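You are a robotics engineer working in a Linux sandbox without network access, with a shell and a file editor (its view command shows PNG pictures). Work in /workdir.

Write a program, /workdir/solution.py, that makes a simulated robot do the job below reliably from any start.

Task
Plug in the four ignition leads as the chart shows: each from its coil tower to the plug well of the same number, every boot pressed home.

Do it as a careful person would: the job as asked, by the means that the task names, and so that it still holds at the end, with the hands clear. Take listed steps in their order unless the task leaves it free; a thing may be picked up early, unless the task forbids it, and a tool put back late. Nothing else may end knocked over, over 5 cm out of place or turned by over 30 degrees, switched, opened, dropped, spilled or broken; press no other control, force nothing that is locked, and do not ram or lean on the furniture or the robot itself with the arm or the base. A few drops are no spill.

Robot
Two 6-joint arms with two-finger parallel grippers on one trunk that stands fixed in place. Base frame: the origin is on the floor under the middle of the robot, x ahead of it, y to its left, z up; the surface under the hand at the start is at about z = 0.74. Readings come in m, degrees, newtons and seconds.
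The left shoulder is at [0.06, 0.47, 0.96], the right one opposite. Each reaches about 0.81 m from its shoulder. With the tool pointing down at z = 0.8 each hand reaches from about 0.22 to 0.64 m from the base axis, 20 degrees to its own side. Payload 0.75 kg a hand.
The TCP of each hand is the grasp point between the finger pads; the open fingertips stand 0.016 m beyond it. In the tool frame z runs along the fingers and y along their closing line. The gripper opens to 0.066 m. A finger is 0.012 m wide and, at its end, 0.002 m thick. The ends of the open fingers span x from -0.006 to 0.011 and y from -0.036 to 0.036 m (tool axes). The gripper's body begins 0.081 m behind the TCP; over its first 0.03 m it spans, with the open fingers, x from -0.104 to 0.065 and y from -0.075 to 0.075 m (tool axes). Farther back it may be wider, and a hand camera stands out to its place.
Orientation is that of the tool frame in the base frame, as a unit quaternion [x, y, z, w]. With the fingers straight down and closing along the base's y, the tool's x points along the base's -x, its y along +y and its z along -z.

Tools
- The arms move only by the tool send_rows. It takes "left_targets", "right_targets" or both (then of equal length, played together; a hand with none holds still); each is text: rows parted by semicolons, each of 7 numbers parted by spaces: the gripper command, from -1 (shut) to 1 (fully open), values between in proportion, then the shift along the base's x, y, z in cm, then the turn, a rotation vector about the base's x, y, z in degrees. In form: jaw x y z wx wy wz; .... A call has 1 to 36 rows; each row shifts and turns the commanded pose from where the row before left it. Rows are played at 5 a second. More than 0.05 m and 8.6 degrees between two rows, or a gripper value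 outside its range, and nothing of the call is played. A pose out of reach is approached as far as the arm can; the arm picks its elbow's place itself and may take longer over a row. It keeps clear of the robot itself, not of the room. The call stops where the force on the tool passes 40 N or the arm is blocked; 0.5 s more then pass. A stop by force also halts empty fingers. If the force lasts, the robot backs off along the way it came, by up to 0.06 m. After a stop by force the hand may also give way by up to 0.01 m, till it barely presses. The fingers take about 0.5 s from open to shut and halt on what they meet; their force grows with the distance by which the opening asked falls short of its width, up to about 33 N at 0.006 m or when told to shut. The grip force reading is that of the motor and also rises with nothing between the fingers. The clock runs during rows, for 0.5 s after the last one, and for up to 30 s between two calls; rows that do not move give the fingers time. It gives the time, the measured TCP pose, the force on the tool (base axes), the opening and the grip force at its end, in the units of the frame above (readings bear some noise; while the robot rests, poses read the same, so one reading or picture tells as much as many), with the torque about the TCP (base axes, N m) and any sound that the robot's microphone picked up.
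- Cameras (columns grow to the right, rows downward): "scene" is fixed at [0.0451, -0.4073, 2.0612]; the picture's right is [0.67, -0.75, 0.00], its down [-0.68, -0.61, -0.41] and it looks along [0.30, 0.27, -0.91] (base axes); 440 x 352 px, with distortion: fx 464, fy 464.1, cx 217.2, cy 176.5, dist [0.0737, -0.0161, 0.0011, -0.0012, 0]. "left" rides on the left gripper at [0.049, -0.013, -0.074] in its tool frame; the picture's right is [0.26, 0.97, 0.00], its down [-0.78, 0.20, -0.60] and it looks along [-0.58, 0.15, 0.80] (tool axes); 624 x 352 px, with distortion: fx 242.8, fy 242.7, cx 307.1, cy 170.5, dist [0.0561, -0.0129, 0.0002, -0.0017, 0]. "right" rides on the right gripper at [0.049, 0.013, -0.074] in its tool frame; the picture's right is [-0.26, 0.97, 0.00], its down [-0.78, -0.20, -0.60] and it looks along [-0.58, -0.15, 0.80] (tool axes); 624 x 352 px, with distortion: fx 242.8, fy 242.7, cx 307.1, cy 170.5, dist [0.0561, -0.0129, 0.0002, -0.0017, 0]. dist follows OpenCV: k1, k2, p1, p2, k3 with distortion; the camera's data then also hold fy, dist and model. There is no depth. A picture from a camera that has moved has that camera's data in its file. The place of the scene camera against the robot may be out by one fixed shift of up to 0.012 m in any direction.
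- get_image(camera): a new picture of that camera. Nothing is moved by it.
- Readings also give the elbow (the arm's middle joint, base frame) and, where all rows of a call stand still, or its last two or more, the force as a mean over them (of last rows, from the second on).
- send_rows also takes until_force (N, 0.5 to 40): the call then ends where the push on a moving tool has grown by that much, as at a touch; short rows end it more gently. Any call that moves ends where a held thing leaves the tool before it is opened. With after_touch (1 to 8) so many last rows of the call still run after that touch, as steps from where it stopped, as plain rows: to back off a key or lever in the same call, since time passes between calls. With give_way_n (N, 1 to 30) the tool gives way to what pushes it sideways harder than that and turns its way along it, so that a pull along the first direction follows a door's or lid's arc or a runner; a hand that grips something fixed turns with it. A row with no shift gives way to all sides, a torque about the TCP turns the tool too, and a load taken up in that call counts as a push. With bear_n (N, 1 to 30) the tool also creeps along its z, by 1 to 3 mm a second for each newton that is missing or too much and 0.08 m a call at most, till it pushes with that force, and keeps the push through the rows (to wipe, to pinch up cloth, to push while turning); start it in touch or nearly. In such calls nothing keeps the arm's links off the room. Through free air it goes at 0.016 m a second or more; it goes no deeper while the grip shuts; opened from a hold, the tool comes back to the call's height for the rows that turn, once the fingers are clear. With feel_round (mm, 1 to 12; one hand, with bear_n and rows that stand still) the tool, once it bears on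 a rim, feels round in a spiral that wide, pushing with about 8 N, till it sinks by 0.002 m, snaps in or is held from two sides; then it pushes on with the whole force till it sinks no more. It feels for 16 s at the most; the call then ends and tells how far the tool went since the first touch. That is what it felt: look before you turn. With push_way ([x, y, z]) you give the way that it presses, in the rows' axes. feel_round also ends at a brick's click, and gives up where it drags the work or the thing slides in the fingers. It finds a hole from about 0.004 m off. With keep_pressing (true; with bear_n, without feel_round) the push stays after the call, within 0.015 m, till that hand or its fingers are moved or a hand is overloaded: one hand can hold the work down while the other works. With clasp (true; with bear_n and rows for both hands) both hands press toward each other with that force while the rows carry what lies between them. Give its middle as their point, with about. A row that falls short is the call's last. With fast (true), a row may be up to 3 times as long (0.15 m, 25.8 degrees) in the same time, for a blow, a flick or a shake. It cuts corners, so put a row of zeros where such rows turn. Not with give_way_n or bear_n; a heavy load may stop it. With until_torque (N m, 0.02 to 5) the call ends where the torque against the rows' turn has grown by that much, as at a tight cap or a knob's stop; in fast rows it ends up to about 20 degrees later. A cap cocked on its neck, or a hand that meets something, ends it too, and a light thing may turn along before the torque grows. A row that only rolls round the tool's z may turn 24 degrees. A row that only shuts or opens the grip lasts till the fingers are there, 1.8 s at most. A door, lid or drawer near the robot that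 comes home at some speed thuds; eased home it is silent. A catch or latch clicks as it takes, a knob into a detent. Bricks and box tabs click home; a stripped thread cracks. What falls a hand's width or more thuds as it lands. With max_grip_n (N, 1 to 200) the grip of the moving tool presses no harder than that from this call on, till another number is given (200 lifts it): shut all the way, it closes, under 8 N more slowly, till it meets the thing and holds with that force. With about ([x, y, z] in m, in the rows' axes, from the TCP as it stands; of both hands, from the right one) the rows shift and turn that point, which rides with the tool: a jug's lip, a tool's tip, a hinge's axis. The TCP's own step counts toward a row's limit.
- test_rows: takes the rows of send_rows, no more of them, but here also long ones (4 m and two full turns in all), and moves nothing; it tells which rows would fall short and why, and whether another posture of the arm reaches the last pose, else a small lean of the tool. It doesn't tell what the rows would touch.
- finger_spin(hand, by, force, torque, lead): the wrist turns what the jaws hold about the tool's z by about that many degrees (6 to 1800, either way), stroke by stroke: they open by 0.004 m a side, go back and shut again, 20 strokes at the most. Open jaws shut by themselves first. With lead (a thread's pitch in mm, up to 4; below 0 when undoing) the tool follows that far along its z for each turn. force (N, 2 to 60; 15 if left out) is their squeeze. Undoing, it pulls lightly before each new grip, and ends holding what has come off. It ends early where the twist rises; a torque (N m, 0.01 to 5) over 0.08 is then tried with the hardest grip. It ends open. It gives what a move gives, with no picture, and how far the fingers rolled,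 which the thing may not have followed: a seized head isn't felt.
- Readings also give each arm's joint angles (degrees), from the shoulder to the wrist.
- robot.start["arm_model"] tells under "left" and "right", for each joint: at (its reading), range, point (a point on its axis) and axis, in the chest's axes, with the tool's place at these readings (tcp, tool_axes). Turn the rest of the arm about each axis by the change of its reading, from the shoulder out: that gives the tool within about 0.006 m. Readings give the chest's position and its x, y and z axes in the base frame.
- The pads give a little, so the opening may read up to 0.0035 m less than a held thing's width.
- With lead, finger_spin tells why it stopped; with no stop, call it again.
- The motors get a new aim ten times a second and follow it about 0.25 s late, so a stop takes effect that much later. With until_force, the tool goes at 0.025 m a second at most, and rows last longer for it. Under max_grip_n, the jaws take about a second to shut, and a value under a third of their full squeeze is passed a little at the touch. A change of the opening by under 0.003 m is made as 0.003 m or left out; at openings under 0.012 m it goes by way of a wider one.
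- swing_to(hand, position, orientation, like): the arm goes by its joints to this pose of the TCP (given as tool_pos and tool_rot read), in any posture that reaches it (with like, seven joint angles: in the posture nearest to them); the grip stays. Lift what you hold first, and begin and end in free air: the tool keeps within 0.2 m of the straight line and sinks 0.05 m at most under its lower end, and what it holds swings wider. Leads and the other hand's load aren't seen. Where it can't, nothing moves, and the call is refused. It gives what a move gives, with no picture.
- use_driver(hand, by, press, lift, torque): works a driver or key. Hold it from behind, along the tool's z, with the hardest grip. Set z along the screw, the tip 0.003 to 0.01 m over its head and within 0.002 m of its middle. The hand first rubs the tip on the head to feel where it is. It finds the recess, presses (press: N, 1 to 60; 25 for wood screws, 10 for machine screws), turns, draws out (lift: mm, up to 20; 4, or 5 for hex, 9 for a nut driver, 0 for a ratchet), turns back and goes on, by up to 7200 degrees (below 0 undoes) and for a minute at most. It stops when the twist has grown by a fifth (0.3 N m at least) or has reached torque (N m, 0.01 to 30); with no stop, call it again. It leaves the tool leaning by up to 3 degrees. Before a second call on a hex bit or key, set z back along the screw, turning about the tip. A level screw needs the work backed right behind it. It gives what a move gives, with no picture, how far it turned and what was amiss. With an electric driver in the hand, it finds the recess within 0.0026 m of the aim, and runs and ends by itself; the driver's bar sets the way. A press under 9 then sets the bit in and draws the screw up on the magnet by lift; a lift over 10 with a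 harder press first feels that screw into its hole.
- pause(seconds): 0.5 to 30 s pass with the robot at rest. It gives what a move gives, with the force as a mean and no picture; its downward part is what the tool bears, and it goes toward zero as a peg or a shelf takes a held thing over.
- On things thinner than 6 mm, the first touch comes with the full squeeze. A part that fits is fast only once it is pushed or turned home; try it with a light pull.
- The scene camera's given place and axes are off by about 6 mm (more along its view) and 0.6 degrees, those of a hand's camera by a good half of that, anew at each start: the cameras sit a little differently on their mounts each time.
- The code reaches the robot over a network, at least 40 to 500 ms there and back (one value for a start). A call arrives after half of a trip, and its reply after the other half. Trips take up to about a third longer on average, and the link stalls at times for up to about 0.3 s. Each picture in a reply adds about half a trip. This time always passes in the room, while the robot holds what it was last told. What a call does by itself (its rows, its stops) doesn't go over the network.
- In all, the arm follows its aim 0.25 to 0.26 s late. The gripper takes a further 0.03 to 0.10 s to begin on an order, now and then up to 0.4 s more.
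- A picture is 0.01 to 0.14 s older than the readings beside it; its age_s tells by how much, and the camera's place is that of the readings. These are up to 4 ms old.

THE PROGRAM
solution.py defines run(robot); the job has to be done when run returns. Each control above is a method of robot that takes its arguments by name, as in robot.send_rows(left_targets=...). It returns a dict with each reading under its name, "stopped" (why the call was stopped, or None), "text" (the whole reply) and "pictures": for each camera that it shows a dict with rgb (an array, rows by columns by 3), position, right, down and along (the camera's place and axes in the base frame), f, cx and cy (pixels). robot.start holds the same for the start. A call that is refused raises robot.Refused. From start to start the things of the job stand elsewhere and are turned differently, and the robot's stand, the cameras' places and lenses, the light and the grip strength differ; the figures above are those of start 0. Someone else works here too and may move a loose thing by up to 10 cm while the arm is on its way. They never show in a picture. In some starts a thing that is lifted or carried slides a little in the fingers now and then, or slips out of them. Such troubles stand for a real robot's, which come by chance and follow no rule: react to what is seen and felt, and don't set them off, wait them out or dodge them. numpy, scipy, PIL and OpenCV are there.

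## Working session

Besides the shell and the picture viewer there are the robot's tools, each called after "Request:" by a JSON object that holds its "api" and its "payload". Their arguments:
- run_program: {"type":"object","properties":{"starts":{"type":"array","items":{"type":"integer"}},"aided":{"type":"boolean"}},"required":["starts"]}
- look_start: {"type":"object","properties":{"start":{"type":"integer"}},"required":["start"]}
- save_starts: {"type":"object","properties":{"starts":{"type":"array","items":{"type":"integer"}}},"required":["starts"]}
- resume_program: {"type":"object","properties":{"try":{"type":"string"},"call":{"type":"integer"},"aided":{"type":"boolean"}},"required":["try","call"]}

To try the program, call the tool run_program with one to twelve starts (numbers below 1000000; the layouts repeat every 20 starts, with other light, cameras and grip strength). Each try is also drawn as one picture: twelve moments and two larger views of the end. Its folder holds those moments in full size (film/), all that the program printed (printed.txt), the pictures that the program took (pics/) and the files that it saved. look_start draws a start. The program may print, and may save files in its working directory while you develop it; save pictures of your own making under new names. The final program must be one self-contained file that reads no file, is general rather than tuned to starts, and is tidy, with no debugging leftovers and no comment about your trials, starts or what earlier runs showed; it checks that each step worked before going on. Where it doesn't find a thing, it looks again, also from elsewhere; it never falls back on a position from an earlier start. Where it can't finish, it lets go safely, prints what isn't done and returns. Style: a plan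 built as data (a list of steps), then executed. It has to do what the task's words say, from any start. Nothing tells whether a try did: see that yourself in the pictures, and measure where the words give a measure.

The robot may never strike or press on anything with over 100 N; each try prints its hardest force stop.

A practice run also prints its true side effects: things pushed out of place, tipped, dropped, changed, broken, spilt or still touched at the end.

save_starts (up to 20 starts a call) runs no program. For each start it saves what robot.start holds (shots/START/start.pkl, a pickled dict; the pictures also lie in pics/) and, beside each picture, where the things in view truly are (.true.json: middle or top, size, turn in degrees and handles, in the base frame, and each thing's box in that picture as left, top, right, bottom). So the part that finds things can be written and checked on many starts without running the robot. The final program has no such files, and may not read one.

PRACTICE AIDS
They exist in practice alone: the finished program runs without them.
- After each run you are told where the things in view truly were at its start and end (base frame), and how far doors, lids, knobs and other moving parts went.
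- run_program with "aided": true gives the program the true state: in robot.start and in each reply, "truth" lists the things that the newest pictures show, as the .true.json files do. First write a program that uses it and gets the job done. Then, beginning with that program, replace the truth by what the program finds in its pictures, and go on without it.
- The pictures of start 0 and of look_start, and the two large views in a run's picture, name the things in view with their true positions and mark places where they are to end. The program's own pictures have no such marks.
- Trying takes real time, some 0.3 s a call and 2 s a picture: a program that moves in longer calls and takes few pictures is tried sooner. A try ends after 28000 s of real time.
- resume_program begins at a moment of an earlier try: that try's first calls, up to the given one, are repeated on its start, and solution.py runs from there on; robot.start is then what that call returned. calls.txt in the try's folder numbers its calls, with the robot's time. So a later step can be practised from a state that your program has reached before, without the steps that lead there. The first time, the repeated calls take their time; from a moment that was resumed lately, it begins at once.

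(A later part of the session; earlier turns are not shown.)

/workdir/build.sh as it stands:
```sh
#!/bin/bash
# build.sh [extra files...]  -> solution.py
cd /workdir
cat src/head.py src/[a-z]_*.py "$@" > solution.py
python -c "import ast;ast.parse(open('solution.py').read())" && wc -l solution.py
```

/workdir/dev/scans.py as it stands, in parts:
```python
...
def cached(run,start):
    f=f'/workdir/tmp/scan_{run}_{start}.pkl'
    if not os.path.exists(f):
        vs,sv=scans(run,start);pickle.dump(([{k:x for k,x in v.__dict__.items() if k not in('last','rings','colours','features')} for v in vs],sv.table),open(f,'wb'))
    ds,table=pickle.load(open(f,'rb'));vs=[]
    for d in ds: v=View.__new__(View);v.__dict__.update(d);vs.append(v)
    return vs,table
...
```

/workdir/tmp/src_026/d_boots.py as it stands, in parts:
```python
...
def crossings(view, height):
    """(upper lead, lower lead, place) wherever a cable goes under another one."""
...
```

```bash
cd /workdir && cat src/head.py src/a_geometry.py src/b_pictures.py src/d_boots.py
```

```text
"""Plug four ignition leads into their coil towers and plug wells."""
from collections import Counter
from contextlib import suppress
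from dataclasses import dataclass
from functools import cached_property
from itertools import combinations, permutations, product

import cv2
import numpy as np
from numpy import radians as rad
from numpy.linalg import inv, norm
from scipy.spatial.transform import Rotation

# ---------------------------------------------------------------- geometry

UP = np.array([0.0, 0.0, 1.0])
TOOL_DOWN = np.diag([-1.0, 1.0, -1.0])


def unit(v):
    return v / np.maximum(np.linalg.norm(v, axis=-1, keepdims=True), 1e-12)


def wrap(angle):
    return (angle + np.pi) % (2 * np.pi) - np.pi


def turn(rotvec):
    return cv2.Rodrigues(np.asarray(rotvec, float))[0]


def rotvec(matrix):
    return Rotation.from_matrix(matrix).as_rotvec()


def level(heading):
    return np.array([np.cos(heading), np.sin(heading), 0.0])


def pose(position=(0, 0, 0), axes=np.eye(3)):
    result = np.eye(4)
    result[:3, :3], result[:3, 3] = axes, position
    return result


def nudge(six):
    """The pose of a shift and a rotation vector."""
    return pose(six[:3], turn(six[3:]))


def place(frame, points):
    return np.asarray(points) @ frame[:3, :3].T + frame[:3, 3]


def shifted(frame, by):
    return pose(frame[:3, 3] + by, frame[:3, :3])


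def rolled(frame, angle):
    return frame @ pose(axes=turn(UP * angle))


def tool_pose(where, heading, lean, point=(0, 0, 0)):
    """The pose that brings a point of the tool to a place, the fingers leaning from straight down towards a heading."""
    axes = turn(UP * heading) @ turn([0, -lean, 0]) @ TOOL_DOWN
    return pose(np.asarray(where) - axes @ point, axes)


def slopes(function, at, step=1e-5):
    """The value of a function and its Jacobian."""
    value = function(at)
    return value, np.stack([(function(at + step * e) - value) / step for e in np.eye(len(at))], -1)


class Arm:
    """Kinematics of one arm: waist, shoulder, elbow and a three-joint wrist."""

    JOINTS = [0, 1, 3, 4, 5, 6]

    def __init__(self, model, chest):
        self.low, self.high = np.radians(model["range"])[self.JOINTS].T
        self.low[[2, 4]] = rad(12), rad(6)  # elbow and wrist stay bent
        self.points = place(chest, model["point"])[self.JOINTS]
        self.axes = unit(np.array(model["axis"])[self.JOINTS] @ chest[:3, :3].T)
        axes = Rotation.from_matrix(np.transpose(model["tool_axes"])).as_matrix()
        self.tool = self.first_pose = chest @ pose(model["tcp"], axes)
        self.tool, self.points, self.axes = self.chain(-np.radians(model["at"])[self.JOINTS])
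        self.shoulder, elbow, wrist = self.points[[1, 2, 4]]
        self.upper, self.fore = np.linalg.norm([elbow - self.shoulder, wrist - elbow], axis=1)
        self.wrist_in_tool = place(inv(self.tool), wrist)
        self.zero = self.arm_angles(elbow - self.shoulder, wrist - elbow)

    @staticmethod
    def arm_angles(upper, fore):
        rise = np.arctan2(upper[2], upper[0])
        return np.array([0.0, -rise, rise - np.arctan2(fore[2], fore[0])])

    def chain(self, joints):
        """The tool pose, and a point on and the direction of each joint's axis."""
        moved, points, axes = np.eye(4), [], []
        for point, axis, angle in zip(self.points, self.axes, joints):
            points.append(place(moved, point))
            axes.append(moved[:3, :3] @ axis)
            rotation = turn(axis * angle)
            moved = moved @ pose(point - rotation @ point, rotation)
        return moved @ self.tool, np.array(points), np.array(axes)

    def forward(self, joints):
        return self.chain(joints)[0]

    def jacobian(self, joints):
        tool, points, axes = self.chain(joints)
        return np.hstack([np.cross(axes, tool[:3, 3] - points), axes]).T

    def bearing(self, position):
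        return np.arctan2(*(position - self.shoulder)[1::-1])

    def reaches(self, tool):
        return norm(place(tool, self.wrist_in_tool) - self.shoulder) < self.upper + self.fore

    def inverse(self, tool):
        """Joint angles with the elbow up and the wrist bent forwards; straight if out of reach."""
        wrist = place(tool, self.wrist_in_tool)
        span = wrist - self.shoulder
        length = np.linalg.norm(span)
        a, b = self.upper, self.fore
        bend = np.arccos(np.clip((length**2 - a * a - b * b) / (2 * a * b), -1, 1))
        rise = np.arcsin(span[2] / length) + np.arctan2(b * np.sin(bend), a + b * np.cos(bend))
        first = np.array([self.bearing(wrist) * self.axes[0, 2], -rise, bend]) - self.zero
        straight, _, axes = self.chain(np.r_[first, 0, 0, 0])
        basis = np.column_stack([axes[3], axes[4], np.cross(axes[3], axes[4])])
        rest = basis.T @ tool[:3, :3] @ straight[:3, :3].T @ basis
        last = Rotation.from_matrix(rest).as_euler("XYX")
        return np.r_[first, last * [1, 1, np.sign(axes[3] @ axes[5])]]

# ---------------------------------------------------------------- pictures

# The outer edge, the end and the inner edge of a shut finger, and its knuckle, in the tool frame.
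FINGER_EDGES = np.array([[[14.4, 15.2, -14.3], [8.7, 3.6, 13.4]], [[4.5, 0, 16.3], [0, 0, 16.3]],
                         [[-2.2, 0.2, 14.1], [-9.3, 2.2, -5.6]]]) / 1000
FINGER_PARTS = [np.array([[18.5, 23.7, -34.4], [8.2, 2.5, 15.9], [6, 0, 16.3], [-1.4, 0, 16.3], [-23, 6, -44],
                          [-5, 35, -60]]) / 1000,
                np.array([[18, 20, -32], [23, 30, -41], [26, 34, -50], [23, 34, -62], [15, 8, -62]]) / 1000]
STEP = np.array([-1, -1, -1, 0, 1, 1, 1]) / 3
RIDGE = np.array([-1, -0.5, 0, 1, 1, 1, 0, -0.5, -1]) / 3


def ramp(values, zero, one):
    return np.clip((values - zero) / (one - zero), 0, 1)


class View:
    """A picture of a hand's camera; `camera` is the best guess of where it was taken from."""

    def __init__(self, picture, opening):
        self.rgb = picture["rgb"].astype(np.float32)
        self.grey = np.log(self.rgb.mean(2) + 12)
        self.focal = np.array([picture["f"], picture.get("fy", picture["f"])])
        self.centre = np.array([picture["cx"], picture["cy"]])
        self.distortion = np.array(picture.get("dist", np.zeros(5)), float)
        self.read = pose(picture["position"], np.column_stack([picture[k] for k in ("right", "down", "along")]))
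        self.camera, self.opening = self.read, opening
        self.tool, self.rings = None, []  # set by the survey
        self.free = np.ones(self.grey.shape, np.float32)

    @cached_property
    def colours(self):
        """For each colour, how much each pixel is of it, from 0 to 1."""
        red, green, blue = np.moveaxis(np.log(cv2.GaussianBlur(self.rgb, None, 0.6) + 8), 2, 0)
        a, b = red - green, blue - green
        return {
            "red": ramp(a + b, 0.35, 0.6) * ramp(a, 0.45, 0.7),
            "yellow": ramp(-b, 0.55, 0.8) * ramp(a, -0.25, -0.1) * ramp(a, 0.55, 0.4),
            "green": ramp(-a, 0.2, 0.45) * ramp(-b, 0.0, 0.2),
            "blue": ramp(b, 0.2, 0.42) * ramp(-a, 0.1, 0.3),
            "stem": ramp(a + b, 0.08, 0.22) * ramp(a, 0.2, 0.35) * ramp(a, 1.05, 0.85),
            "brass": ramp(-b, 0.42, 0.65) * ramp(a, -0.1, 0.05),
            "dark": ramp(self.rgb.max(2), 125, 85) * ramp(np.hypot(a, b), 0.55, 0.3),
        }

    @cached_property
    def features(self):
        """Pictures that get brighter from a boot's body, stem or pin to what lies behind."""
        red, green, blue = np.moveaxis(self.rgb, 2, 0)
        return {"value": self.rgb.max(2) / 150, "stem": (2 * green - red - blue) / 80,
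                "brass": np.log((blue + 12) / (green + 12)) * 0.7}

    def hide_fingers(self, tool):
        for side in (1, -1):
            for part in FINGER_PARTS:
                corners = self.project(place(tool, (part + [0, self.opening / 2, 0]) * [1, side, 1]))
                cv2.fillConvexPoly(self.free, cv2.convexHull(corners.astype(np.int32)), 0)
        self.free = cv2.erode(self.free, np.ones((5, 5)))

    def project(self, points, camera=None):
        local = place(inv(self.camera if camera is None else camera), points)
        flat = local[..., :2] / np.maximum(local[..., 2:], 1e-3)
        k1, k2, p1, p2, k3 = self.distortion
        x, y = np.moveaxis(np.clip(flat, -20, 20), -1, 0)
        r2 = np.minimum(x * x + y * y, 3)
        gain = 1 + r2 * (k1 + r2 * (k2 + r2 * k3)) + 2 * (p1 * y + p2 * x)
        return np.stack([x * gain + p2 * r2, y * gain + p1 * r2], -1) * self.focal + self.centre

    def rays(self, pixels):
        flat = (np.reshape(pixels, (-1, 1, 2)) - self.centre) / self.focal
        flat = cv2.undistortPoints(flat, np.eye(3), self.distortion)[:, 0]
        return unit(np.column_stack([flat, np.ones(len(flat))])) @ self.camera[:3, :3].T

    def on_level(self, rays, height):
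        origin = self.camera[:3, 3]
        return origin + rays * ((height - origin[2]) / np.minimum(rays[:, 2], -0.05))[:, None]

    @staticmethod
    def sample(image, pixels, border=cv2.BORDER_REPLICATE):
        grid = np.reshape(pixels, (-1, pixels.shape[-2], 2)).astype(np.float32)
        values = cv2.remap(image, grid, None, cv2.INTER_LINEAR, borderMode=border)
        return values.reshape(pixels.shape[:-1] + image.shape[2:])

    def shows(self, pixels):
        return self.sample(self.free, pixels, cv2.BORDER_CONSTANT) > 0.99

    def profiles(self, image, pixels, normals, reach):
        """The image along each normal, in steps of half a pixel."""
        steps = np.arange(-2 * reach, 2 * reach + 1) / 2
        return self.sample(image, pixels[:, None] + steps[:, None] * normals[:, None])


def best_match(profiles, kernel):
    """Where (pixels from the middle) and how strongly each profile matches a kernel."""
    response = np.lib.stride_tricks.sliding_window_view(profiles, len(kernel), 1) @ kernel
    offsets = (np.arange(response.shape[1]) - response.shape[1] // 2) / 2
    inner = response[:, 1:-1]
    peaks = (inner >= response[:, :-2]) & (inner >= response[:, 2:])
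    nearness = 1 - 0.5 * (offsets[1:-1] / offsets[-1]) ** 2
    best, rows = (inner * peaks * nearness).argmax(1), np.arange(len(inner))
    before, top, after = (response[rows, best + k] for k in range(3))
    between = np.clip((before - after) / np.minimum(before - 2 * top + after, -1e-9) / 4, -0.25, 0.25)
    return offsets[best + 1] + between, top * peaks[rows, best]


def adjust(misses, guess, prior, information, rounds=3):
    """Robust least squares of misses (in standard deviations) under a Gaussian prior."""
    for _ in range(rounds):
        miss, jacobian = slopes(misses, guess)
        weighted = jacobian.T / (1 + (miss / 2) ** 2)
        total = information + weighted @ jacobian
        guess = guess - np.linalg.solve(total, weighted @ miss + information @ (guess - prior))
    return guess, inv(total)


def circle(count):
    angles = np.arange(count) * 2 * np.pi / count
    return np.column_stack([np.cos(angles), np.sin(angles), np.zeros(count)])

# ---------------------------------------------------------------- boots
# A boot's frame lies in the middle of its square body, with z towards the end that is plugged in.


def revolved(*profile):
    return np.vstack([circle(16) * radius + UP * z for z, radius in profile]) / 1000


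def rounded_box(half_sizes, radius):
    angles = np.linspace(0, np.pi / 2, 4)
    octant = np.array([level(a) * np.cos(b) + UP * np.sin(b) for a in angles for b in angles])
    corner = np.array(half_sizes) - radius + radius * octant
    return np.vstack([corner * signs for signs in product((1, -1), repeat=3)]) / 1000


def dots(towards, across, along):
    return np.array(list(product([towards], across, along))) / 1000


COLOURS = {1: "red", 2: "yellow", 3: "green", 4: "blue"}
BOOT_HALF = 0.0103
BODY = rounded_box((10.1, 10.1, 17.45), 3.2)
CONE = revolved((-17.4, 6.65), (-27.6, 4.05))
BAND_EDGES = (-0.0101, -0.0047)


@dataclass(eq=False)
class Kind:
    """What sets a long boot apart from a short one."""

    name: str
    fixture: Fixture
    nose: np.ndarray  # points on the part that goes into the socket
    nose_dots: np.ndarray
    nose_colour: str
    heading: float  # of the tool that plugs it in, where nothing speaks against it

    @property
    def tip(self):
        return UP * self.nose[:, 2].max()

    def height(self, frame):
        """How far a boot's middle is over its lowest point."""
        return -(np.vstack([BODY, self.nose]) @ frame[2, :3]).min()


LONG = Kind("long", COVER, revolved((17.4, 7.75), (55.4, 7.75), (57.4, 5.75)), dots(7, (-3, 3), (24, 34, 44, 52)), "stem", rad(-10))
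SHORT = Kind("short", COIL, revolved((17.4, 3.75), (31.7, 3.75), (33.6, 3.25), (35, 1.9), (35.5, 0)),
             dots(3, (-1, 1), (23, 27, 31)), "brass", rad(45))


@dataclass(eq=False)
class Boot:
    number: int
    colour: str
    kind: Kind
    partner: "Boot" = None  # at the lead's other end
    frame: np.ndarray = None  # where it was last seen or left
    entered: bool = False  # it stands in its socket
    seated: bool = False

    def __str__(self):
        return f"{self.kind.name} boot {self.number} ({self.colour})"


def likeness(view, boot, centres, axes):
    """How much the picture looks like this boot at each of many places, from 0 to 1."""
    across = unit(np.cross(axes, view.camera[:3, 3] - centres))
    frames = np.stack([np.cross(across, axes), across, axes], 1)

    def share(colour, points, hidden=0.35):
        pixels = view.project(centres[:, None] + points @ frames)
        return np.where(view.shows(pixels), view.sample(view.colours[colour], pixels), hidden).mean(1)

    band = share(boot.colour, dots(9, (-4, 0, 4), (-8.5, -6.5)), 0)
    body = share("dark", np.vstack([dots(9, (-4.5, 4.5), (-13.5, -1.5, 14.5)), dots(4, [0], (-22, -26))]))
    cable = share(boot.colour, dots(2, [0], (-32, -35)))
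    beside = share(boot.colour, dots(0, (-17, 17), [-7.5]), 0)
    backwards = share("stem", dots(5, (-4, 0, 4), (-37, -43)), 0)
    nose = share(boot.kind.nose_colour, boot.kind.nose_dots, 0.1) * (1 - backwards**2)
    nose *= 1 - 0.2 * share(boot.kind.nose_colour, dots(0, [0], [5]) + boot.kind.tip, 0)
    return band * body**2 * (0.6 + 0.4 * cable) * (1 - 0.8 * beside) * (1 if boot.entered else nose)


def frame_along(centre, axis, up=UP):
    across = unit(np.cross(axis, up))
    return pose(centre, np.column_stack([np.cross(across, axis), across, axis]))


def search_boot(view, boot, floor, rises=(0, 0.008, 0.02), dips=(0, 15, 30, 45, 60)):
    """The likeliest frame of a boot whose colour band is some patch of its colour, and its likeness.

    The boot is tried at several rises over a floor, with its tip dipping by several angles.
    """
    mask = (view.colours[boot.colour] * view.free > 0.5).astype(np.uint8)
    _, _, stats, middles = cv2.connectedComponentsWithStats(mask)
    rays, headings, best = view.rays(middles), circle(60), (None, 0.0)
    if boot.partner.entered:
        stats[norm(np.cross(rays, boot.partner.frame[:3, 3] - view.camera[:3, 3]), axis=1) < 0.025] = 0
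    for dip, rise in product(rad(dips), rises):
        axes = headings * np.cos(dip) - UP * np.sin(dip)
        height = floor + rise + boot.kind.height(frame_along(0 * UP, axes[0])) + 0.0075 * np.sin(dip) + 0.008 * np.cos(dip)
        bands = view.on_level(rays, height)
        scales = view.focal[0] / np.maximum((bands - view.camera[:3, 3]) @ view.camera[:3, 2], 1e-3)
        areas = stats[:, cv2.CC_STAT_AREA] / scales**2
        for k in np.flatnonzero((areas > 2e-5) & (areas < 4e-4) & (scales > 450)):
            centres = bands[k] + 0.008 * unit(rays[k] - axes * (axes @ rays[k])[:, None]) + 0.0075 * axes
            scores = likeness(view, boot, centres, axes) * (1 - 2 * rise - 0.05 * dip)
            if scores.max() > best[1]:
                best = frame_along(centres[scores.argmax()], axes[scores.argmax()]), scores.max()
    return best


def search_near(view, boot, frame, spread):
    """The likeliest frame of a boot within about `spread` (a shift and a turn) of a given one."""
    draws = np.random.default_rng(0).normal(size=(3, 1500, 6))
    for shrink, draw in zip((1, 0.5, 0.25), draws):
        changes = draw * spread * shrink
        axes = Rotation.from_rotvec(changes[:, 3:]).apply(UP) @ frame[:3, :3].T
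        scores = likeness(view, boot, place(frame, changes[:, :3]), axes)
        good = np.argsort(scores - 0.01 * (draw**2).sum(1))[-30:]
        frame = frame @ nudge(changes[good].mean(0))
    return frame, scores[good].mean()


def boot_edges(view, boot, frame):
    """Points of a boot's visible edges, their outward normals in the picture, and what rises across them."""
    parts = [(BODY, "value"), (CONE, "value"), (boot.kind.nose, boot.kind.nose_colour)][:2 if boot.entered else 3]
    hulls, edges = [], []
    for points, _ in parts:
        pixels = view.project(place(frame, points)).astype(np.float32)
        order = cv2.convexHull(pixels, returnPoints=False)[:, 0]
        hulls.append((points[order], pixels[order]))
    for (points, pixels), (_, feature) in zip(hulls, parts):
        sides = np.roll(pixels, -1, 0) - pixels
        lengths = norm(sides, axis=1)
        marks = np.arange(0, lengths.sum() - 0.1, max(2, lengths.sum() / 60))
        side = np.searchsorted(lengths.cumsum(), marks, "right")
        part = 1 - ((lengths.cumsum()[side] - marks) / lengths[side])[:, None]
        spots = pixels[side] + part * sides[side]
        clear = [all(other is pixels or cv2.pointPolygonTest(other, spot.tolist(), True) < -1.5 for _, other in hulls)
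                 for spot in spots]
        on_edge = points[side] + part * (np.roll(points, -1, 0) - points)[side]
        edges.append((on_edge[clear], (unit(sides[side])[:, ::-1] * [1, -1])[clear], feature))
    eye = place(inv(frame), view.camera[:3, 3])
    for face in circle(4):
        if unit(eye - face * BOOT_HALF) @ face > 0.3:
            for z, outwards in zip(BAND_EDGES, (1, -1)):
                points = face * BOOT_HALF + np.cross(face, UP) * np.linspace(-0.006, 0.006, 7)[:, None] + UP * z
                pixels = view.project(place(frame, points))
                normal = unit(pixels[-1] - pixels[0])[::-1] * [1, -1]
                inwards = view.project(place(frame, points[0] + UP * 0.001 * outwards)) - pixels[0]
                edges.append((points, np.tile(normal * np.sign(normal @ inwards), (7, 1)), "value"))
    return [edge for edge in edges if len(edge[0])]


def fit_boot(view, boot, start, expected, spread, width=1.0, hints=lambda frame: []):
    """Fit a boot's edges to a picture from a first frame, given the expected one and the spread of that.

    The boot may be rolled anyhow, and squeezed to a width along the expected y. `hints` gives
    further misses of a frame. Gives the frame and the share of its edges that were found.
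    """
    def frame_of(state, squash=1.0):
        return rolled(expected @ nudge(np.r_[state[:5], 0]) @ np.diag([1, squash, 1, 1]), state[5])

    def project(state, points):
        return view.project(place(frame_of(state, state[6]), points))

    def fit(roll):
        squash = min(width / np.ptp(BODY @ turn(UP * roll)[1]), 1)
        prior, change = np.r_[np.zeros(5), roll, squash], inv(expected) @ start
        guess = np.r_[change[:3, 3], np.cross(UP, change[:3, 2])[:2], roll, squash]
        information = np.diag(1 / np.r_[spread, rad(10), 0.005 if squash > 0.97 else 0.1] ** 2)
        for reach, noise in ((8, 2.0), (6, 1.2), (4, 0.8), (4, 0.6)):
            edges = boot_edges(view, boot, frame_of(guess, guess[6]))
            offsets, strengths = np.hstack([
                best_match(view.profiles(view.features[feature], project(guess, points), normals, reach), STEP)
                for points, normals, feature in edges])
            points, normals = (np.vstack([edge[k] for edge in edges]) for k in (0, 1))
            pixels = project(guess, points)
            shown = view.shows(pixels)
            weights = np.clip(strengths / 0.1 - 0.5, 0, 1) * shown / noise

            def misses(state):
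                across = ((project(state, points) - pixels) * normals).sum(1)
                return np.r_[(across - offsets) * weights, hints(frame_of(state))]

            guess, _ = adjust(misses, guess, prior, information, 2)
        agreed = (weights > 0) * np.exp(-(offsets / 2) ** 2)
        return frame_of(guess), agreed.sum() / max(shown.sum(), 40), guess, pixels, offsets, agreed > .5, shown

    best = max(map(fit, rad([0, -25, 25, 45])), key=lambda item: item[1])
    fit_boot.last = best[2], None, *best[3:]  # DEV
    return best[:2]


def cable_ends(view, colour, height):
    """The ends of the visible stretches of a cable that lies at a height, each with the way it points."""
    count, labels, stats, _ = cv2.connectedComponentsWithStats((view.colours[colour] * view.free > 0.5).astype(np.uint8))
    for label in range(1, count):
        if stats[label, cv2.CC_STAT_AREA] > 40:
            points = view.on_level(view.rays(np.argwhere(labels == label)[:, ::-1]), height)
            along = np.linalg.svd(points - points.mean(0), full_matrices=False)[2][0]
            if np.ptp(points @ along) > 0.035:
                yield from ((points[(points @ way).argmax()], way) for way in (along, -along))


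def crossings(view, height):
    """(upper lead, lower lead, place) wherever a cable goes under another one."""
    for lower, colour in COLOURS.items():
        for end, way in cable_ends(view, colour, height):
            beyond = view.project(end + 0.003 * way + 0.004 * circle(16))
            shares = {name: view.sample(image, beyond).mean() for name, image in view.colours.items()}
            if view.shows(beyond).all() and shares["dark"] < 0.4 and norm(end - view.camera[:3, 3]) < 0.45:
                yield from ((upper, lower, end) for upper in COLOURS if upper != lower and shares[COLOURS[upper]] > 0.15)
```

```bash
cd /workdir && cat src/c_survey.py src/e_motion.py; cat dev/scans.py dev/rec.py dev/order11.py; ls dev runs
```

```text
# ---------------------------------------------------------------- sockets and calibration


@dataclass(eq=False)
class Fixture:
    """A block with four numbered sockets, each of which shows as a ring on its top."""

    name: str
    sockets: dict  # number: place on the top
    shades: list  # (radius, brightness up to that radius) of a socket from above
    edges: list  # (radius, kernel of the brightness outwards)
    half_size: tuple


COVER = Fixture("cover", {n: (0, (2.5 - n) * 0.088, 0) for n in (1, 2, 3, 4)},
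                [(0.0083, 0), (0.0114, 1), (0.0158, 0), (0.021, 1)],
                [(0.01145, -STEP), (0.01586, STEP)], (0.052, 0.19))
COIL = Fixture("coil", {1: (0.024, 0.029, 0), 2: (-0.024, -0.029, 0), 3: (-0.024, 0.029, 0), 4: (0.024, -0.029, 0)},
               [(0.0041, 0), (0.0055, 1), (0.008, 0.1)], [(0.0048, RIDGE)], (0.042, 0.046))
COVER_HEIGHT = 0.06


class Survey:
    """A Kalman filter over the arms' errors, the cameras' mounts and the places of the fixtures.

    For each hand it holds six lasting joint errors, six that change as the arm moves, and the
    error of the camera's mount; for each fixture its place and its turn about the vertical.
    """

    HANDS = {"left": 0, "right": 18}
    FIXTURES = {COVER: 36, COIL: 40}
    PLAY = rad([0.05, 0.07, 0.08, 0.2, 0.2, 0.2])

    def __init__(self, start):
        chest = pose(start["chest position"], np.transpose(start["chest axes"]))
        self.arms = {name: Arm(start["arm_model"][name], chest) for name in self.HANDS}
        self.mounts = {name: inv(arm.first_pose) @ View(start["pictures"][name], 0).read
                       for name, arm in self.arms.items()}
        hand = np.r_[rad([1, 1, 1.5, 3, 3, 3]), self.PLAY, 0.0025, 0.0025, 0.004, rad([0.35] * 3)]
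        cover, coil = [0.05, 0.12, 0.004, 0.03], [0.012, 0.012, 0.002, 0.03]
        spread = np.diag(np.r_[hand, hand, cover, coil])
        spread[40:43, 36:39] = spread[36:39, 36:39]
        self.covariance = spread @ spread.T
        self.state = np.r_[np.zeros(36), 0.55, 0.08, 0.8, 0, 0.55, -0.225, 0.804, 0]
        self.last_joints = {name: np.zeros(6) for name in self.HANDS}
        self.finger_fits = {name: 0 for name in self.HANDS}
        self.found, self.filled = set(), set()

    def joint_errors(self, hand, state=None):
        return (self.state if state is None else state)[self.HANDS[hand]:][:12].reshape(2, 6).sum(0)

    def tool(self, hand, joints, state=None):
        return self.arms[hand].forward(joints + self.joint_errors(hand, state))

    def mount(self, hand, state=None):
        return self.mounts[hand] @ nudge((self.state if state is None else state)[self.HANDS[hand] + 12:][:6])

    def frame(self, fixture, state=None):
        *position, yaw = (self.state if state is None else state)[self.FIXTURES[fixture]:][:4]
        return pose(position, turn(UP * yaw))

    def socket(self, fixture, number, state=None):
        return place(self.frame(fixture, state), fixture.sockets[number])

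    @property
    def table(self):
        return self.frame(COVER)[2, 3] - COVER_HEIGHT

    def register(self, hand, view):
        """Learn from the empty sockets in a picture, and set where it was taken from."""
        joints = self.arms[hand].inverse(view.read @ inv(self.mounts[hand]))
        self.forget_play(hand, joints)

        def camera(state):
            return self.tool(hand, joints, state) @ self.mount(hand, state)

        if view.opening > 0.03 and self.finger_fits[hand] < 3:
            self.fit_fingers(hand, view)
        view.camera = camera(self.state)
        view.hide_fingers(self.tool(hand, joints))
        rings = self.trusted(hand, self.match_rings(view, camera))
        while rings:
            state, covariance, sharp = self.fit_rings(view, camera, rings)
            if len(sharp) == len(rings):
                self.state, self.covariance = state, covariance
                self.found |= {hand} | {fixture for fixture, _ in rings}
                break
            rings = self.trusted(hand, sharp)
        view.tool, view.camera, view.rings = self.tool(hand, joints), camera(self.state), list(rings)

    def trusted(self, hand, rings):
        """A fixture is first known by all its rings, and a hand's errors by three."""
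        whole = {f for f in self.FIXTURES if all((f, n) in rings for n in f.sockets)}
        rings = {key: pixel for key, pixel in rings.items() if key[0] in whole | self.found}
        return rings if hand in self.found or len(rings) >= 3 else {}

    def fit_fingers(self, hand, view):
        """Learn where the camera sits from the outline of the open fingers."""
        lines = [(np.linspace(*edge[::side], 8) + [0, view.opening / 2, 0]) * [1, side, 1]
                 for side in (1, -1) for edge in FINGER_EDGES]
        guess, information = self.state, inv(self.covariance)
        for reach, noise in ((18, 4), (12, 2.5), (6, 1.5), (4, 1.5)):
            pixels = view.project(lines, self.mount(hand, guess))
            normals = np.repeat(unit(pixels[:, -1] - pixels[:, 0])[:, ::-1] * [-1, 1], 8, 0)
            pixels = pixels.reshape(-1, 2)
            offsets, strengths = best_match(view.profiles(view.grey, pixels, normals, reach), STEP)

            def misses(state):
                moved = view.project(np.vstack(lines), self.mount(hand, state)) - pixels
                return ((moved * normals).sum(1) - offsets) * (strengths > 0.15) / noise

            guess, covariance = adjust(misses, guess, self.state, information, 2)
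        if np.mean((strengths > 0.15) & (abs(offsets) < 1)) > 0.7:
            self.state, self.covariance = guess, covariance
            self.finger_fits[hand] += 1

    def forget_play(self, hand, joints):
        keep, at = np.ones(len(self.state)), self.HANDS[hand] + 6 + np.arange(6)
        keep[at] = 0.95 * np.exp(-norm(joints - self.last_joints[hand]) / rad(25))
        self.state = self.state * keep
        self.covariance = self.covariance * np.outer(keep, keep)
        self.covariance[at, at] += self.PLAY**2 * (1 - keep[at] ** 2)
        self.last_joints[hand] = joints

    def match_rings(self, view, camera):
        """The pixels of the rings that best fit the pattern of the sockets, if only one set does."""
        keys = [(f, n) for f in self.FIXTURES for n in f.sockets
                if (f, n) not in self.filled and norm(self.socket(f, n) - view.camera[:3, 3]) < 90 * f.edges[-1][0]]
        if not keys:
            return {}
        heights = np.array([self.socket(*key)[2] for key in keys])

        def seeming_places(state):
            points = place(view.camera @ inv(camera(state)), [self.socket(*key, state) for key in keys])
            return view.on_level(unit(points - view.camera[:3, 3]), heights)[:, :2].ravel()

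        expected, jacobian = slopes(seeming_places, self.state)
        spread = jacobian @ self.covariance @ jacobian.T + 0.002**2 * np.eye(len(expected))
        reaches = np.minimum(3.5 * np.sqrt(np.diag(spread)), 0.3).reshape(-1, 2)
        candidates = [ring_candidates(view, key[0], self.socket(*key), reach) for key, reach in zip(keys, reaches)]
        sets = [grow_set((k, c), candidates, expected, spread) for k in range(len(keys)) for c in range(len(candidates[k]))]
        if not sets:
            return {}
        score, chosen = max(sets, key=lambda item: item[0])
        rival = max([s for s, other in sets if not set(other) & set(chosen)], default=0)
        if score < rival + 0.4:
            return {}
        return {keys[k]: view.project(np.r_[candidates[k][c][:2], heights[k]]) for k, c in chosen}

    def fit_rings(self, view, camera, rings):
        """The state and covariance that fit the rings' edges, and the rings whose edges agree."""
        information = inv(self.covariance)

        def project(state, offsets):
            points = np.array([self.socket(*key, state) for key in rings])
            return view.project(points[offsets[0]] + offsets[1], camera(state))

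        centres = np.arange(len(rings)), 0
        seen = np.array(list(rings.values()))
        guess = self.state
        for noise in (30, 5, 1):
            guess, _ = adjust(lambda s: (project(s, centres) - seen).ravel() / noise, guess, self.state, information, 2)
        spokes = circle(24)
        edges = [(k, radius, kernel) for k, (fixture, _) in enumerate(rings) for radius, kernel in fixture.edges]
        rims = np.repeat([k for k, _, _ in edges], len(spokes)), np.vstack([spokes * radius for _, radius, _ in edges])
        for _ in range(2):
            pixels = project(guess, rims)
            loops = pixels.reshape(len(edges), -1, 2)
            normals = unit(np.roll(loops, -1, 1) - np.roll(loops, 1, 1))[..., ::-1] * [-1, 1]
            found = [best_match(view.profiles(view.grey, loop, normal, 4), kernel)
                     for loop, normal, (_, _, kernel) in zip(loops, normals, edges)]
            offsets, strengths = np.hstack(found)
            normals, weights = normals.reshape(-1, 2), (strengths > 0.04) * view.shows(pixels) / 0.6

            def misses(state):
                return (((project(state, rims) - pixels) * normals).sum(1) - offsets) * weights

            guess, covariance = adjust(misses, guess, self.state, information, 2)
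        agreed = np.bincount(rims[0], abs(misses(guess)) + 9 * (weights == 0) < 1.5) / np.bincount(rims[0])
        return guess, covariance, {key: rings[key] for key, share in zip(rings, agreed) if share > 0.45}


def ring_candidates(view, fixture, centre, reach):
    """(x, y, likeness) of the places near `centre` that look like one of the fixture's sockets."""
    size = fixture.shades[-1][0]
    pitch, half = size / 16, 16
    radii = np.hypot(*np.mgrid[-half:half + 1, -half:half + 1]) * pitch
    template = np.select([radii < radius for radius, _ in fixture.shades], [s for _, s in fixture.shades], fixture.shades[-1][1])
    template = cv2.GaussianBlur(template.astype(np.float32), None, 1.0)
    nx, ny = (np.minimum(reach / pitch, 250) + half + 2).astype(int)
    grid = centre + np.moveaxis(np.mgrid[-nx:nx + 1, -ny:ny + 1, 0:1], 0, -1)[:, :, 0] * pitch
    pixels = view.project(grid)
    shown = view.shows(pixels)
    likeness = cv2.matchTemplate(view.sample(view.grey, pixels), template, cv2.TM_CCOEFF_NORMED)
    likeness[cv2.blur(shown.astype(np.float32), (2 * half, 2 * half))[half:-half, half:-half] < 0.8] = 0
    peaks = np.argwhere((likeness > 0.3) & (likeness == cv2.dilate(likeness, np.ones((half, half), np.uint8))))
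    found = [(*grid[i + half, j + half, :2], likeness[i, j]) for i, j in peaks]
    return sorted(found, key=lambda item: -item[2])[:6]


def grow_set(seed, candidates, expected, spread):
    """Add to one (socket, candidate) pair the best pairs that agree with it. Gives (score, pairs)."""
    chosen, score, options = [], 0.0, [seed]
    while True:
        agreeing = []
        for k, c in options:
            at = slice(2 * k, 2 * k + 2)
            miss = candidates[k][c][:2] - expected[at]
            distance = miss @ np.linalg.solve(spread[at, at], miss)
            if distance < 14:
                agreeing.append((candidates[k][c][2] - 0.015 * distance, k, c, at, miss))
        if not agreeing:
            return score, chosen
        gain, k, c, at, miss = max(agreeing, key=lambda item: item[0])
        pull = spread[:, at] @ inv(spread[at, at])
        expected, spread = expected + pull @ miss, spread - pull @ spread[at]
        chosen, score = chosen + [(k, c)], score + gain
        options = [(k, c) for k in range(len(candidates)) if k not in dict(chosen) for c in range(len(candidates[k]))]


# ---------------------------------------------------------------- motion

SLACK = rad([0.16, 0.55, 0.38, 0.25, 0.25, 0.25])  # how far an aim may lead a joint that friction holds
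MARGIN = rad([2, 2, 10, 2, 2, 2])  # how far long moves keep the joints from their limits
STIFFNESS = np.array([90.0, 245.0, 290.0, 55.0, 85.0, 15.0])  # of the joints, N m a radian


class Trouble(Exception):
    """A step did not work."""


class DeadEnd(Trouble):
    """A step did not work, and trying it again at once will not help."""


class Hand:
    """One arm with its gripper and camera. The poses it takes and gives are true ones."""

    def __init__(self, robot, name, survey):
        self.robot, self.name, self.survey, self.arm = robot, name, survey, survey.arms[name]
        self.reply, self.opening = robot.start, 0.066
        self.aim, self.lead = self.arm.inverse(self.arm.first_pose), np.zeros(6)
        self.parked, self.snapped = False, False
        self.taken_at = None  # the pose at which the held boot was picked up

    def reading(self, what):
        return np.array(self.reply[f"{self.name}_{what}"])

    @property
    def joints(self):
        return self.arm.inverse(pose(self.reading("tool_pos"), Rotation.from_quat(self.reading("tool_rot")).as_matrix()))

    @property
    def pose(self):
        return self.survey.tool(self.name, self.joints)

    @property
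    def force(self):
        return self.reading("contact_force")

    @property
    def holding(self):
        return self.opening == 0 and 0.008 < self.reading("gripper_width") < 0.031

    @property
    def sag(self):
        """How far the aim has to lie beyond the joints in free air, friction aside."""
        return self.aim - self.lead - self.joints

    def joints_for(self, tool):
        return self.arm.inverse(tool) - self.survey.joint_errors(self.name)

    def ease(self, tool):
        """How far (radians) a pose is from the limits of the joints."""
        if not self.arm.reaches(tool):
            return -np.pi
        joints = self.joints_for(tool)
        return min((joints - self.arm.low).min(), (self.arm.high - joints).min())

    def jacobian(self, point):
        """How a point of the tool moves with the joints."""
        shift, spin = np.split(self.arm.jacobian(self.joints), 2)
        return shift + np.cross(spin.T, self.pose[:3, :3] @ point).T

    def play(self, aims, rest=0):
        """Send the joints through these aims, one a row, and rest for some rows."""
        aims = list(aims)
        aims += [aims[-1] if aims else self.aim] * rest
        jaw, self.parked = np.clip(self.opening / 0.033 - 1, -1, 1), False
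        for first in range(0, len(aims), 36):
            path = [self.aim] + aims[first:first + 36]
            poses = [self.arm.forward(aim) for aim in path]
            rows = [np.r_[jaw, 100 * (b - a)[:3, 3], np.degrees(rotvec(b[:3, :3] @ a[:3, :3].T))]
                    for a, b in zip(poses, poses[1:])]
            text = ";".join(" ".join(f"{value:.4f}" for value in row) for row in rows)
            try:
                self.reply = self.robot.send_rows(**{f"{self.name}_targets": text})
            except self.robot.Refused as refusal:
                raise Trouble(f"a move was refused: {refusal}") from refusal
            self.aim = path[-1]
            self.snapped |= "snap" in self.reply["text"]
            for change in np.diff(path, axis=0):
                self.lead = np.clip(self.lead + change, -SLACK, SLACK)
            if self.reply["stopped"] or "out of reach" in self.reply["text"]:
                self.aim, self.lead = self.joints, np.zeros(6)
                raise Trouble(f"the {self.name} arm fell short: {self.reply['stopped'] or 'out of reach'}")

    def line(self, start, end, stride=0.03):
        """Evenly spaced aims from one to another, close enough for rows."""
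        poses = [self.arm.forward(aim) for aim in np.linspace(start, end, 9)]
        count = max(max(norm((b - a)[:3, 3]) / stride, norm(rotvec(b[:3, :3] @ a[:3, :3].T)) / rad(7))
                    for a, b in zip(poses, poses[1:]))
        return list(np.linspace(start, end, int(8 * count) + 2)[1:])

    def move(self, *tools, stride=0.03, rest=1):
        """Go through these poses, or as near to them as the joints allow."""
        aims = [self.aim]
        for tool in tools:
            aim = np.clip(self.joints_for(tool), self.arm.low + MARGIN, self.arm.high - MARGIN)
            aims += self.line(aims[-1], aim, stride)
        self.play(aims[1:], rest)

    def halfway(self, start, end):
        """The pose midway between two, turned as the joints pass there. It keeps a move from swinging wide."""
        passed = self.survey.tool(self.name, (self.joints_for(start) + self.joints_for(end)) / 2)
        return pose((start + end)[:3, 3] / 2, passed[:3, :3])

    def correct(self, tool):
        """Make a short move that allows for the joints' sag and friction."""
        change = self.joints_for(tool) - self.joints
        self.play(self.line(self.aim, self.aim + change + np.sign(change) * SLACK - self.lead, 0.008))

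    def rise(self, height):
        """The change of the joints that lifts the tool straight up."""
        return self.joints_for(shifted(self.pose, UP * height)) - self.joints_for(self.pose)

    def step(self, point, shift):
        """Shift a point of the tool finely. The wrist only follows the change of height."""
        jacobian, wrist = self.jacobian(point), self.rise(shift[2])[3:]
        change = np.linalg.solve(jacobian[:, :3], shift - jacobian[:, 3:] @ wrist)
        change += (np.sign(change) * SLACK[:3] - self.lead[:3]) * (abs(change) > rad(0.04))
        self.play(self.line(self.aim, self.aim + np.r_[change, wrist], 0.008))

    def glide(self, point, goal, within):
        """Lower a point of the tool to a place, the more slowly the farther it is off sideways."""
        for _ in range(14):
            miss = goal - place(self.pose, point)
            off = norm(miss[:2])
            if miss[2] > -0.0015 and off < within:
                return
            down = 0.003 if off > within else 0.006
            self.step(point, np.r_[0.8 * miss[:2], np.clip(miss[2], -down, max(miss[2] - 0.002, 0))])

    def push(self, point, force, sunk):
        """Follow a point of the tool that has sunk, and add a force there by aiming beyond the soft joints."""
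        self.play(self.line(self.aim, self.aim + self.rise(-sunk) + force @ self.jacobian(point) / STIFFNESS))

    def grip(self, opening):
        self.opening = opening
        self.play([], rest=2)

    def look(self):
        view = View(self.robot.get_image(camera=self.name)["pictures"][self.name], self.reading("gripper_width"))
        self.survey.register(self.name, view)
        return view

    def viewpoints(self, target, distance, heading, lean):
        """Poses in reach, nearest first to the one asked, whose camera sees the target clear of the fingers."""
        sight = self.survey.mount(self.name)[:3, 3] + distance * np.array([-np.sin(rad(13)), 0, np.cos(rad(13))])
        changes = sorted(product(range(-60, 61, 10), range(-30, 41, 10)), key=norm)
        tools = (tool_pose(target, rad(heading + veer), rad(lean + tilt), sight) for veer, tilt in changes)
        return (tool for tool in tools if self.ease(tool) > rad(8))
from core import *
def scans(run,start):
    log=LOG(run,start);ns=set();n=0
    for kind,k,r in log:
        if r and 'n' in r:n=r['n']
        if kind=='dev' and k['what']=='scan' and k['ok']: ns.add(n)
    out=[]
    for h,v,tag,tr,sv in replay(run,start):
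        if v.n in ns: out.append(v)
        if v.n>=max(ns):break
    return out,sv
def cached(run,start):
    f=f'/workdir/tmp/scan_{run}_{start}.pkl'
    if not os.path.exists(f):
        vs,sv=scans(run,start);pickle.dump(([{k:x for k,x in v.__dict__.items() if k not in('last','rings','colours','features')} for v in vs],sv.table),open(f,'wb'))
    ds,table=pickle.load(open(f,'rb'));vs=[]
    for d in ds: v=View.__new__(View);v.__dict__.update(d);vs.append(v)
    return vs,table
if __name__=='__main__':
    rows=[]
    for s in (1,5,10,11,17,12,13,15):
        vs,table=cached(18,s)
        X,Y=np.meshgrid(np.arange(.51,.22,-.0016),np.arange(.51,-.51,-.0016),indexing='ij');P=np.stack([X,Y,X*0+table+.004],-1)
        best=np.zeros(X.shape);im=np.zeros(X.shape+(3,))
        for v in vs:
            u=v.project(P);w=v.shows(u)/norm(P-v.camera[:3,3],axis=-1);m=w>best;im[m]=v.sample(v.rgb,u)[m];best[m]=w[m]
        im=im.astype(np.uint8);cv2.putText(im,f'{s} ({len(vs)})',(2,14),0,.55,(255,0,255),2);rows.append(im)
    cv2.imwrite('../tmp/p.png',np.vstack([np.hstack(rows[i:i+2]) for i in range(0,8,2)])[:,:,::-1])

# ---- dev recorder
import pickle, traceback, time
np.set_printoptions(precision=4, suppress=True, linewidth=220)
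class Rec:
    def __init__(s, robot):
        s.r, s.start, s.Refused, s.n = robot, robot.start, robot.Refused, 0
        s.log = [('start', {}, s.slim(robot.start))]; s.truth = robot.start.get('truth')
    def slim(s, r):
        d = dict(r); d['pictures'] = {c: {k: v for k, v in p.items() if k != 'rgb'} for c, p in (r.get('pictures') or {}).items()}
        return d
    def note(s, kind, **k): s.log.append((kind, k, None))
    def __getattr__(s, name):
        def f(**k):
            r = getattr(s.r, name)(**k); s.n += 1; d = s.slim(r); d['n'] = s.n; s.log.append((name, k, d))
            if r.get('truth'): s.truth = r['truth']
            return r
        return f
_play = Hand.play
def play(self, aims, *a, **k):
    try: return _play(self, aims, *a, **k)
    finally: self.robot.note('aim', hand=self.name, aim=self.aim.copy(), joints=self.joints, wrench=np.r_[self.reading('contact_force'), self.reading('ft_torque')])
Hand.play = play
OUT=open('dev.txt','w')
def dev(what, boot=None, **k):
    REC.note('dev', what=what, boot=None if boot is None else (boot.number, boot.colour, boot.kind.name), **k)
    def fmt(n,v):
        if isinstance(v,np.ndarray) and v.shape==(4,4): return f"{(v[:3,3]*1000).round(1)} ax{v[:3,2].round(3)}"
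        if n in('miss','gap','width'): return np.round(np.array(v)*1000,1)
        if isinstance(v,dict): return {a:round(float(b),2) for a,b in v.items()}
        return np.round(v,2) if isinstance(v,(float,np.ndarray,np.floating)) else v
    print(REC.n, what, '' if boot is None else f'{boot.number}{boot.kind.name[0].upper()}', *[f'{n}={fmt(n,v)}' for n,v in k.items()], file=OUT, flush=True)
_run = run
def run(robot):
    global REC
    REC = Rec(robot)
    try: _run(REC)
    except Exception: print(traceback.format_exc()[-600:]); print(traceback.format_exc(),file=OUT,flush=True)
    finally: pickle.dump(REC.log, open('log.pkl', 'wb'))

def plan(order):
    plugs = [(Job.plug, n, k) for n, k in ((3, SHORT), (1, SHORT), (3, LONG), (1, LONG), (4, LONG), (4, SHORT), (2, LONG), (2, SHORT))]
    checks = [(Job.check, number, kind) for kind in (LONG, SHORT) for number in COLOURS]
    return plugs + checks
ATTEMPTS = 3
dev:
ba.py
brief.py
chart.py
core.py
drop.py
e1.py
e2.py
e3.py
e4.py
e4h.py
e5.py
ed.py
geo.py
kin.py
kin0.py
lib0.py
m1.py
m2.py
m3.py
m4.py
m5.py
moved.py
only_scan.py
order11.py
pics.py
rec.py
resume.py
resume_extra.py
rims.py
scans.py
show.py
stops.py
swing.py
t1.py
t2.py
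t3.py
t4.py
t5.py
t6.py
t7.py
t8.py
t9.py
x1.py
x2.py

runs:
002_start1
003_start0
004_start0
005_start0
006_start0
007_start0
008_start0
009_start0
010_start0
010_start1
011_start0
011_start2
012_start0
013_start0
014_start0
015_start0
016_start0
016_start1
016_start2
016_start3
017_start10
017_start11
017_start4
017_start5
017_start6
017_start7
018_start1
018_start10
018_start11
018_start12
018_start13
018_start15
018_start17
018_start5
019_start10
020_start10
020_start11
020_start17
021_start11
021_start12
021_start13
021_start8
021_start9
022_start34
022_start35
022_start36
022_start38
022_start39
023_start1040
023_start2141
023_start3262
023_start4383
023_start5404
023_start6525
023_start7646
023_start8767
024_start0
024_start14
024_start15
024_start18
024_start3
024_start6
025_start0
025_start12
025_start14
025_start19
025_start2
025_start4
025_start7
025_start9
026_start110
026_start111
026_start117
026_start119
026_start121
026_start125
026_start230
026_start231
026_start237
026_start351
027_start111
027_start231
027_start351
```

```bash
cd /workdir && cat dev/core.py | head -80; ./build.sh dev/rec.py; cat > dev/tw.py <<'EOF'
from scans import *
import sys
def runs():
    for d in sorted(os.listdir('/workdir/runs')):
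        r,s=d.split('_start');r,s=int(r),int(s)
        if r>=18 and r not in (19,20): yield r,s
if __name__=='__main__':
  for r,s in runs():
    if len(sys.argv)>1 and str(s%20) not in sys.argv[1:]: continue
    try: vs,table=cached(r,s)
    except Exception as e: print(r,s,'ERR',e);continue
    out=[]
    for i,v in enumerate(vs):
        for u,l,w in crossings(v,table+0.005):
            if w[0]<0.55: out.append(f'{u}>{l}@({w[0]:.3f},{w[1]:.3f})')
    print(r,s,'L',s%20,' '.join(out),flush=True)
EOF
cd dev && timeout 550 python tw.py 11
```

```text
from geo import *
import time
for f in ['head.py']+sorted(x for x in os.listdir('/workdir/src') if x[1]=='_' and x.endswith('.py')):
    exec(compile(open('/workdir/src/'+f).read(),f,'exec'))
def draw_rings(sv,v,seen=(),k=1):
    im=np.clip(v.rgb*np.where(v.free>0,1,.6)[...,None]+np.where(v.free>0,0,1)[...,None]*[40,0,0],0,255).astype(np.uint8)
    if k>1: im=up(im,k)
    for f in (COVER,COIL):
        for n in f.sockets:
            for u in v.project(sv.socket(f,n)+circle(12)*f.edges[-1][0]):
                if abs(u).max()<2000: cv2.circle(im,tuple(np.round(((u+.5)*k-.5)*16).astype(int).tolist()),12,(0,255,0) if (f,n) in seen else (255,0,255),-1,cv2.LINE_AA,4)
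    return im
def LOG(run,start):
    d=f'/workdir/runs/{run:03d}_start{start}';log=pickle.load(open(d+'/log.pkl','rb'))
    class Pic(dict):
        def __missing__(s,k):
            if k=='rgb': return cv2.imread(s['file'])[:,:,::-1].copy()
            raise KeyError(k)
    files=[(f,json.load(open(f))) for f in sorted(glob.glob(d+'/pics/*.json')) if 'true' not in f];at={}
    for kind,k,r in log:
        if r:
            for c,p in r['pictures'].items():
                i=next((i for i,(f,j) in enumerate(files) if i>at.get(c,-1) and f.endswith(c+'.json') and np.allclose(j['position'],p['position'],atol=1e-6) and j.get('age_s')==p.get('age_s')),None)
                if i is not None: at[c]=i
                r['pictures'][c]=Pic(p,file=files[i][0][:-4]+'png' if i is not None else None)
    return log
def replay(run,start,sv=None):
    """yields (hand, view, tag, truth, survey)"""
    log=LOG(run,start);sv=Survey(log[0][2]);last=log[0][2]
    for i,(kind,k,r) in enumerate(log):
        if kind=='get_image':
            h=k['camera'];v=View(r['pictures'][h],last[h+'_gripper_width']);v.rings=sv.register(h,v);v.n=r['n'];v.last=last
            tag=log[i+1][1]['tag'] if i+1<len(log) and log[i+1][0]=='tag' else ''
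            yield h,v,tag,r.get('truth'),sv
        elif kind=='send_rows': last=r
NUM={'red':1,'yellow':2,'green':3,'blue':4}
def true_frame(T,c,kind):
    T={t['name']:t for t in T} if isinstance(T,list) else T
    if f'{c} {kind.name} boot' not in T or f'{c} ignition lead' not in T: return None
    m=np.array(T[f'{c} {kind.name} boot']['centre']);e=np.array(T[f'{c} ignition lead']['corners'][0 if kind is LONG else 1]);a=unit(m-e)
    return frame_along(m-a*(kind.tip[2]-.029)/2,a,UP if abs(a[2])<.9 else np.array([1.,0,0]))
def draw_fit(v,k=3,w=130,h=200):
    g,cov,px,off,ok,shown=fit_boot.last;c=np.clip(px,[0,0],[623,351]);c=(c.min(0)+c.max(0))/2
    x=int(np.clip(c[0]-w/2,0,624-w));y=int(np.clip(c[1]-h/2,0,352-h));im=up(v.rgb[y:y+h,x:x+w].astype(np.uint8),k)
    for u,o,s in zip(px,ok,shown):
        cv2.circle(im,tuple(np.round(((u-[x,y]+.5)*k-.5)*16).astype(int).tolist()),14,(0,255,255) if o else (255,0,255) if s else (90,90,90),-1,cv2.LINE_AA,4)
    return im
1398 solution.py
18 11 L 11 3>1@(0.422,-0.228) 3>1@(0.416,-0.205) 3>1@(0.437,0.016) 3>1@(0.418,-0.203) 3>1@(0.422,-0.232) 1>3@(0.423,-0.039) 1>3@(0.430,-0.052)
21 11 L 11 3>1@(0.421,-0.228) 3>1@(0.416,-0.206) 3>1@(0.436,0.015) 3>1@(0.417,-0.205) 3>1@(0.422,-0.232) 1>3@(0.423,-0.039) 1>3@(0.430,-0.052)
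26 111 L 11 3>1@(0.422,-0.229) 3>1@(0.419,-0.203) 1>3@(0.423,-0.038) 1>3@(0.430,-0.052) 3>1@(0.436,0.016) 1>3@(0.430,-0.104)
26 231 L 11 3>1@(0.420,-0.226) 3>1@(0.415,-0.206) 3>1@(0.435,0.018) 3>1@(0.417,-0.203) 3>1@(0.421,-0.231) 1>3@(0.422,-0.039) 1>3@(0.429,-0.051) 3>1@(0.435,0.017) 1>3@(0.422,-0.039)
26 351 L 11 3>1@(0.422,-0.226) 3>1@(0.418,-0.205) 3>1@(0.436,0.018) 3>1@(0.418,-0.202) 3>1@(0.421,-0.230) 1>3@(0.423,-0.039) 1>3@(0.430,-0.052) 3>1@(0.436,0.015)
27 111 L 11 3>1@(0.422,-0.228) 3>1@(0.418,-0.201) 3>1@(0.422,-0.234) 1>3@(0.423,-0.037) 3>1@(0.436,0.017)
27 231 L 11 3>1@(0.420,-0.226) 3>1@(0.415,-0.206) 3>1@(0.435,0.018) 3>1@(0.418,-0.203) 3>1@(0.421,-0.232) 1>3@(0.423,-0.039) 1>3@(0.429,-0.052) 3>1@(0.435,0.016) 1>3@(0.422,-0.040)
27 351 L 11 3>1@(0.422,-0.228) 3>1@(0.417,-0.206) 3>1@(0.436,0.017) 3>1@(0.417,-0.203) 3>1@(0.422,-0.231) 1>3@(0.423,-0.039) 1>3@(0.429,-0.052)
```

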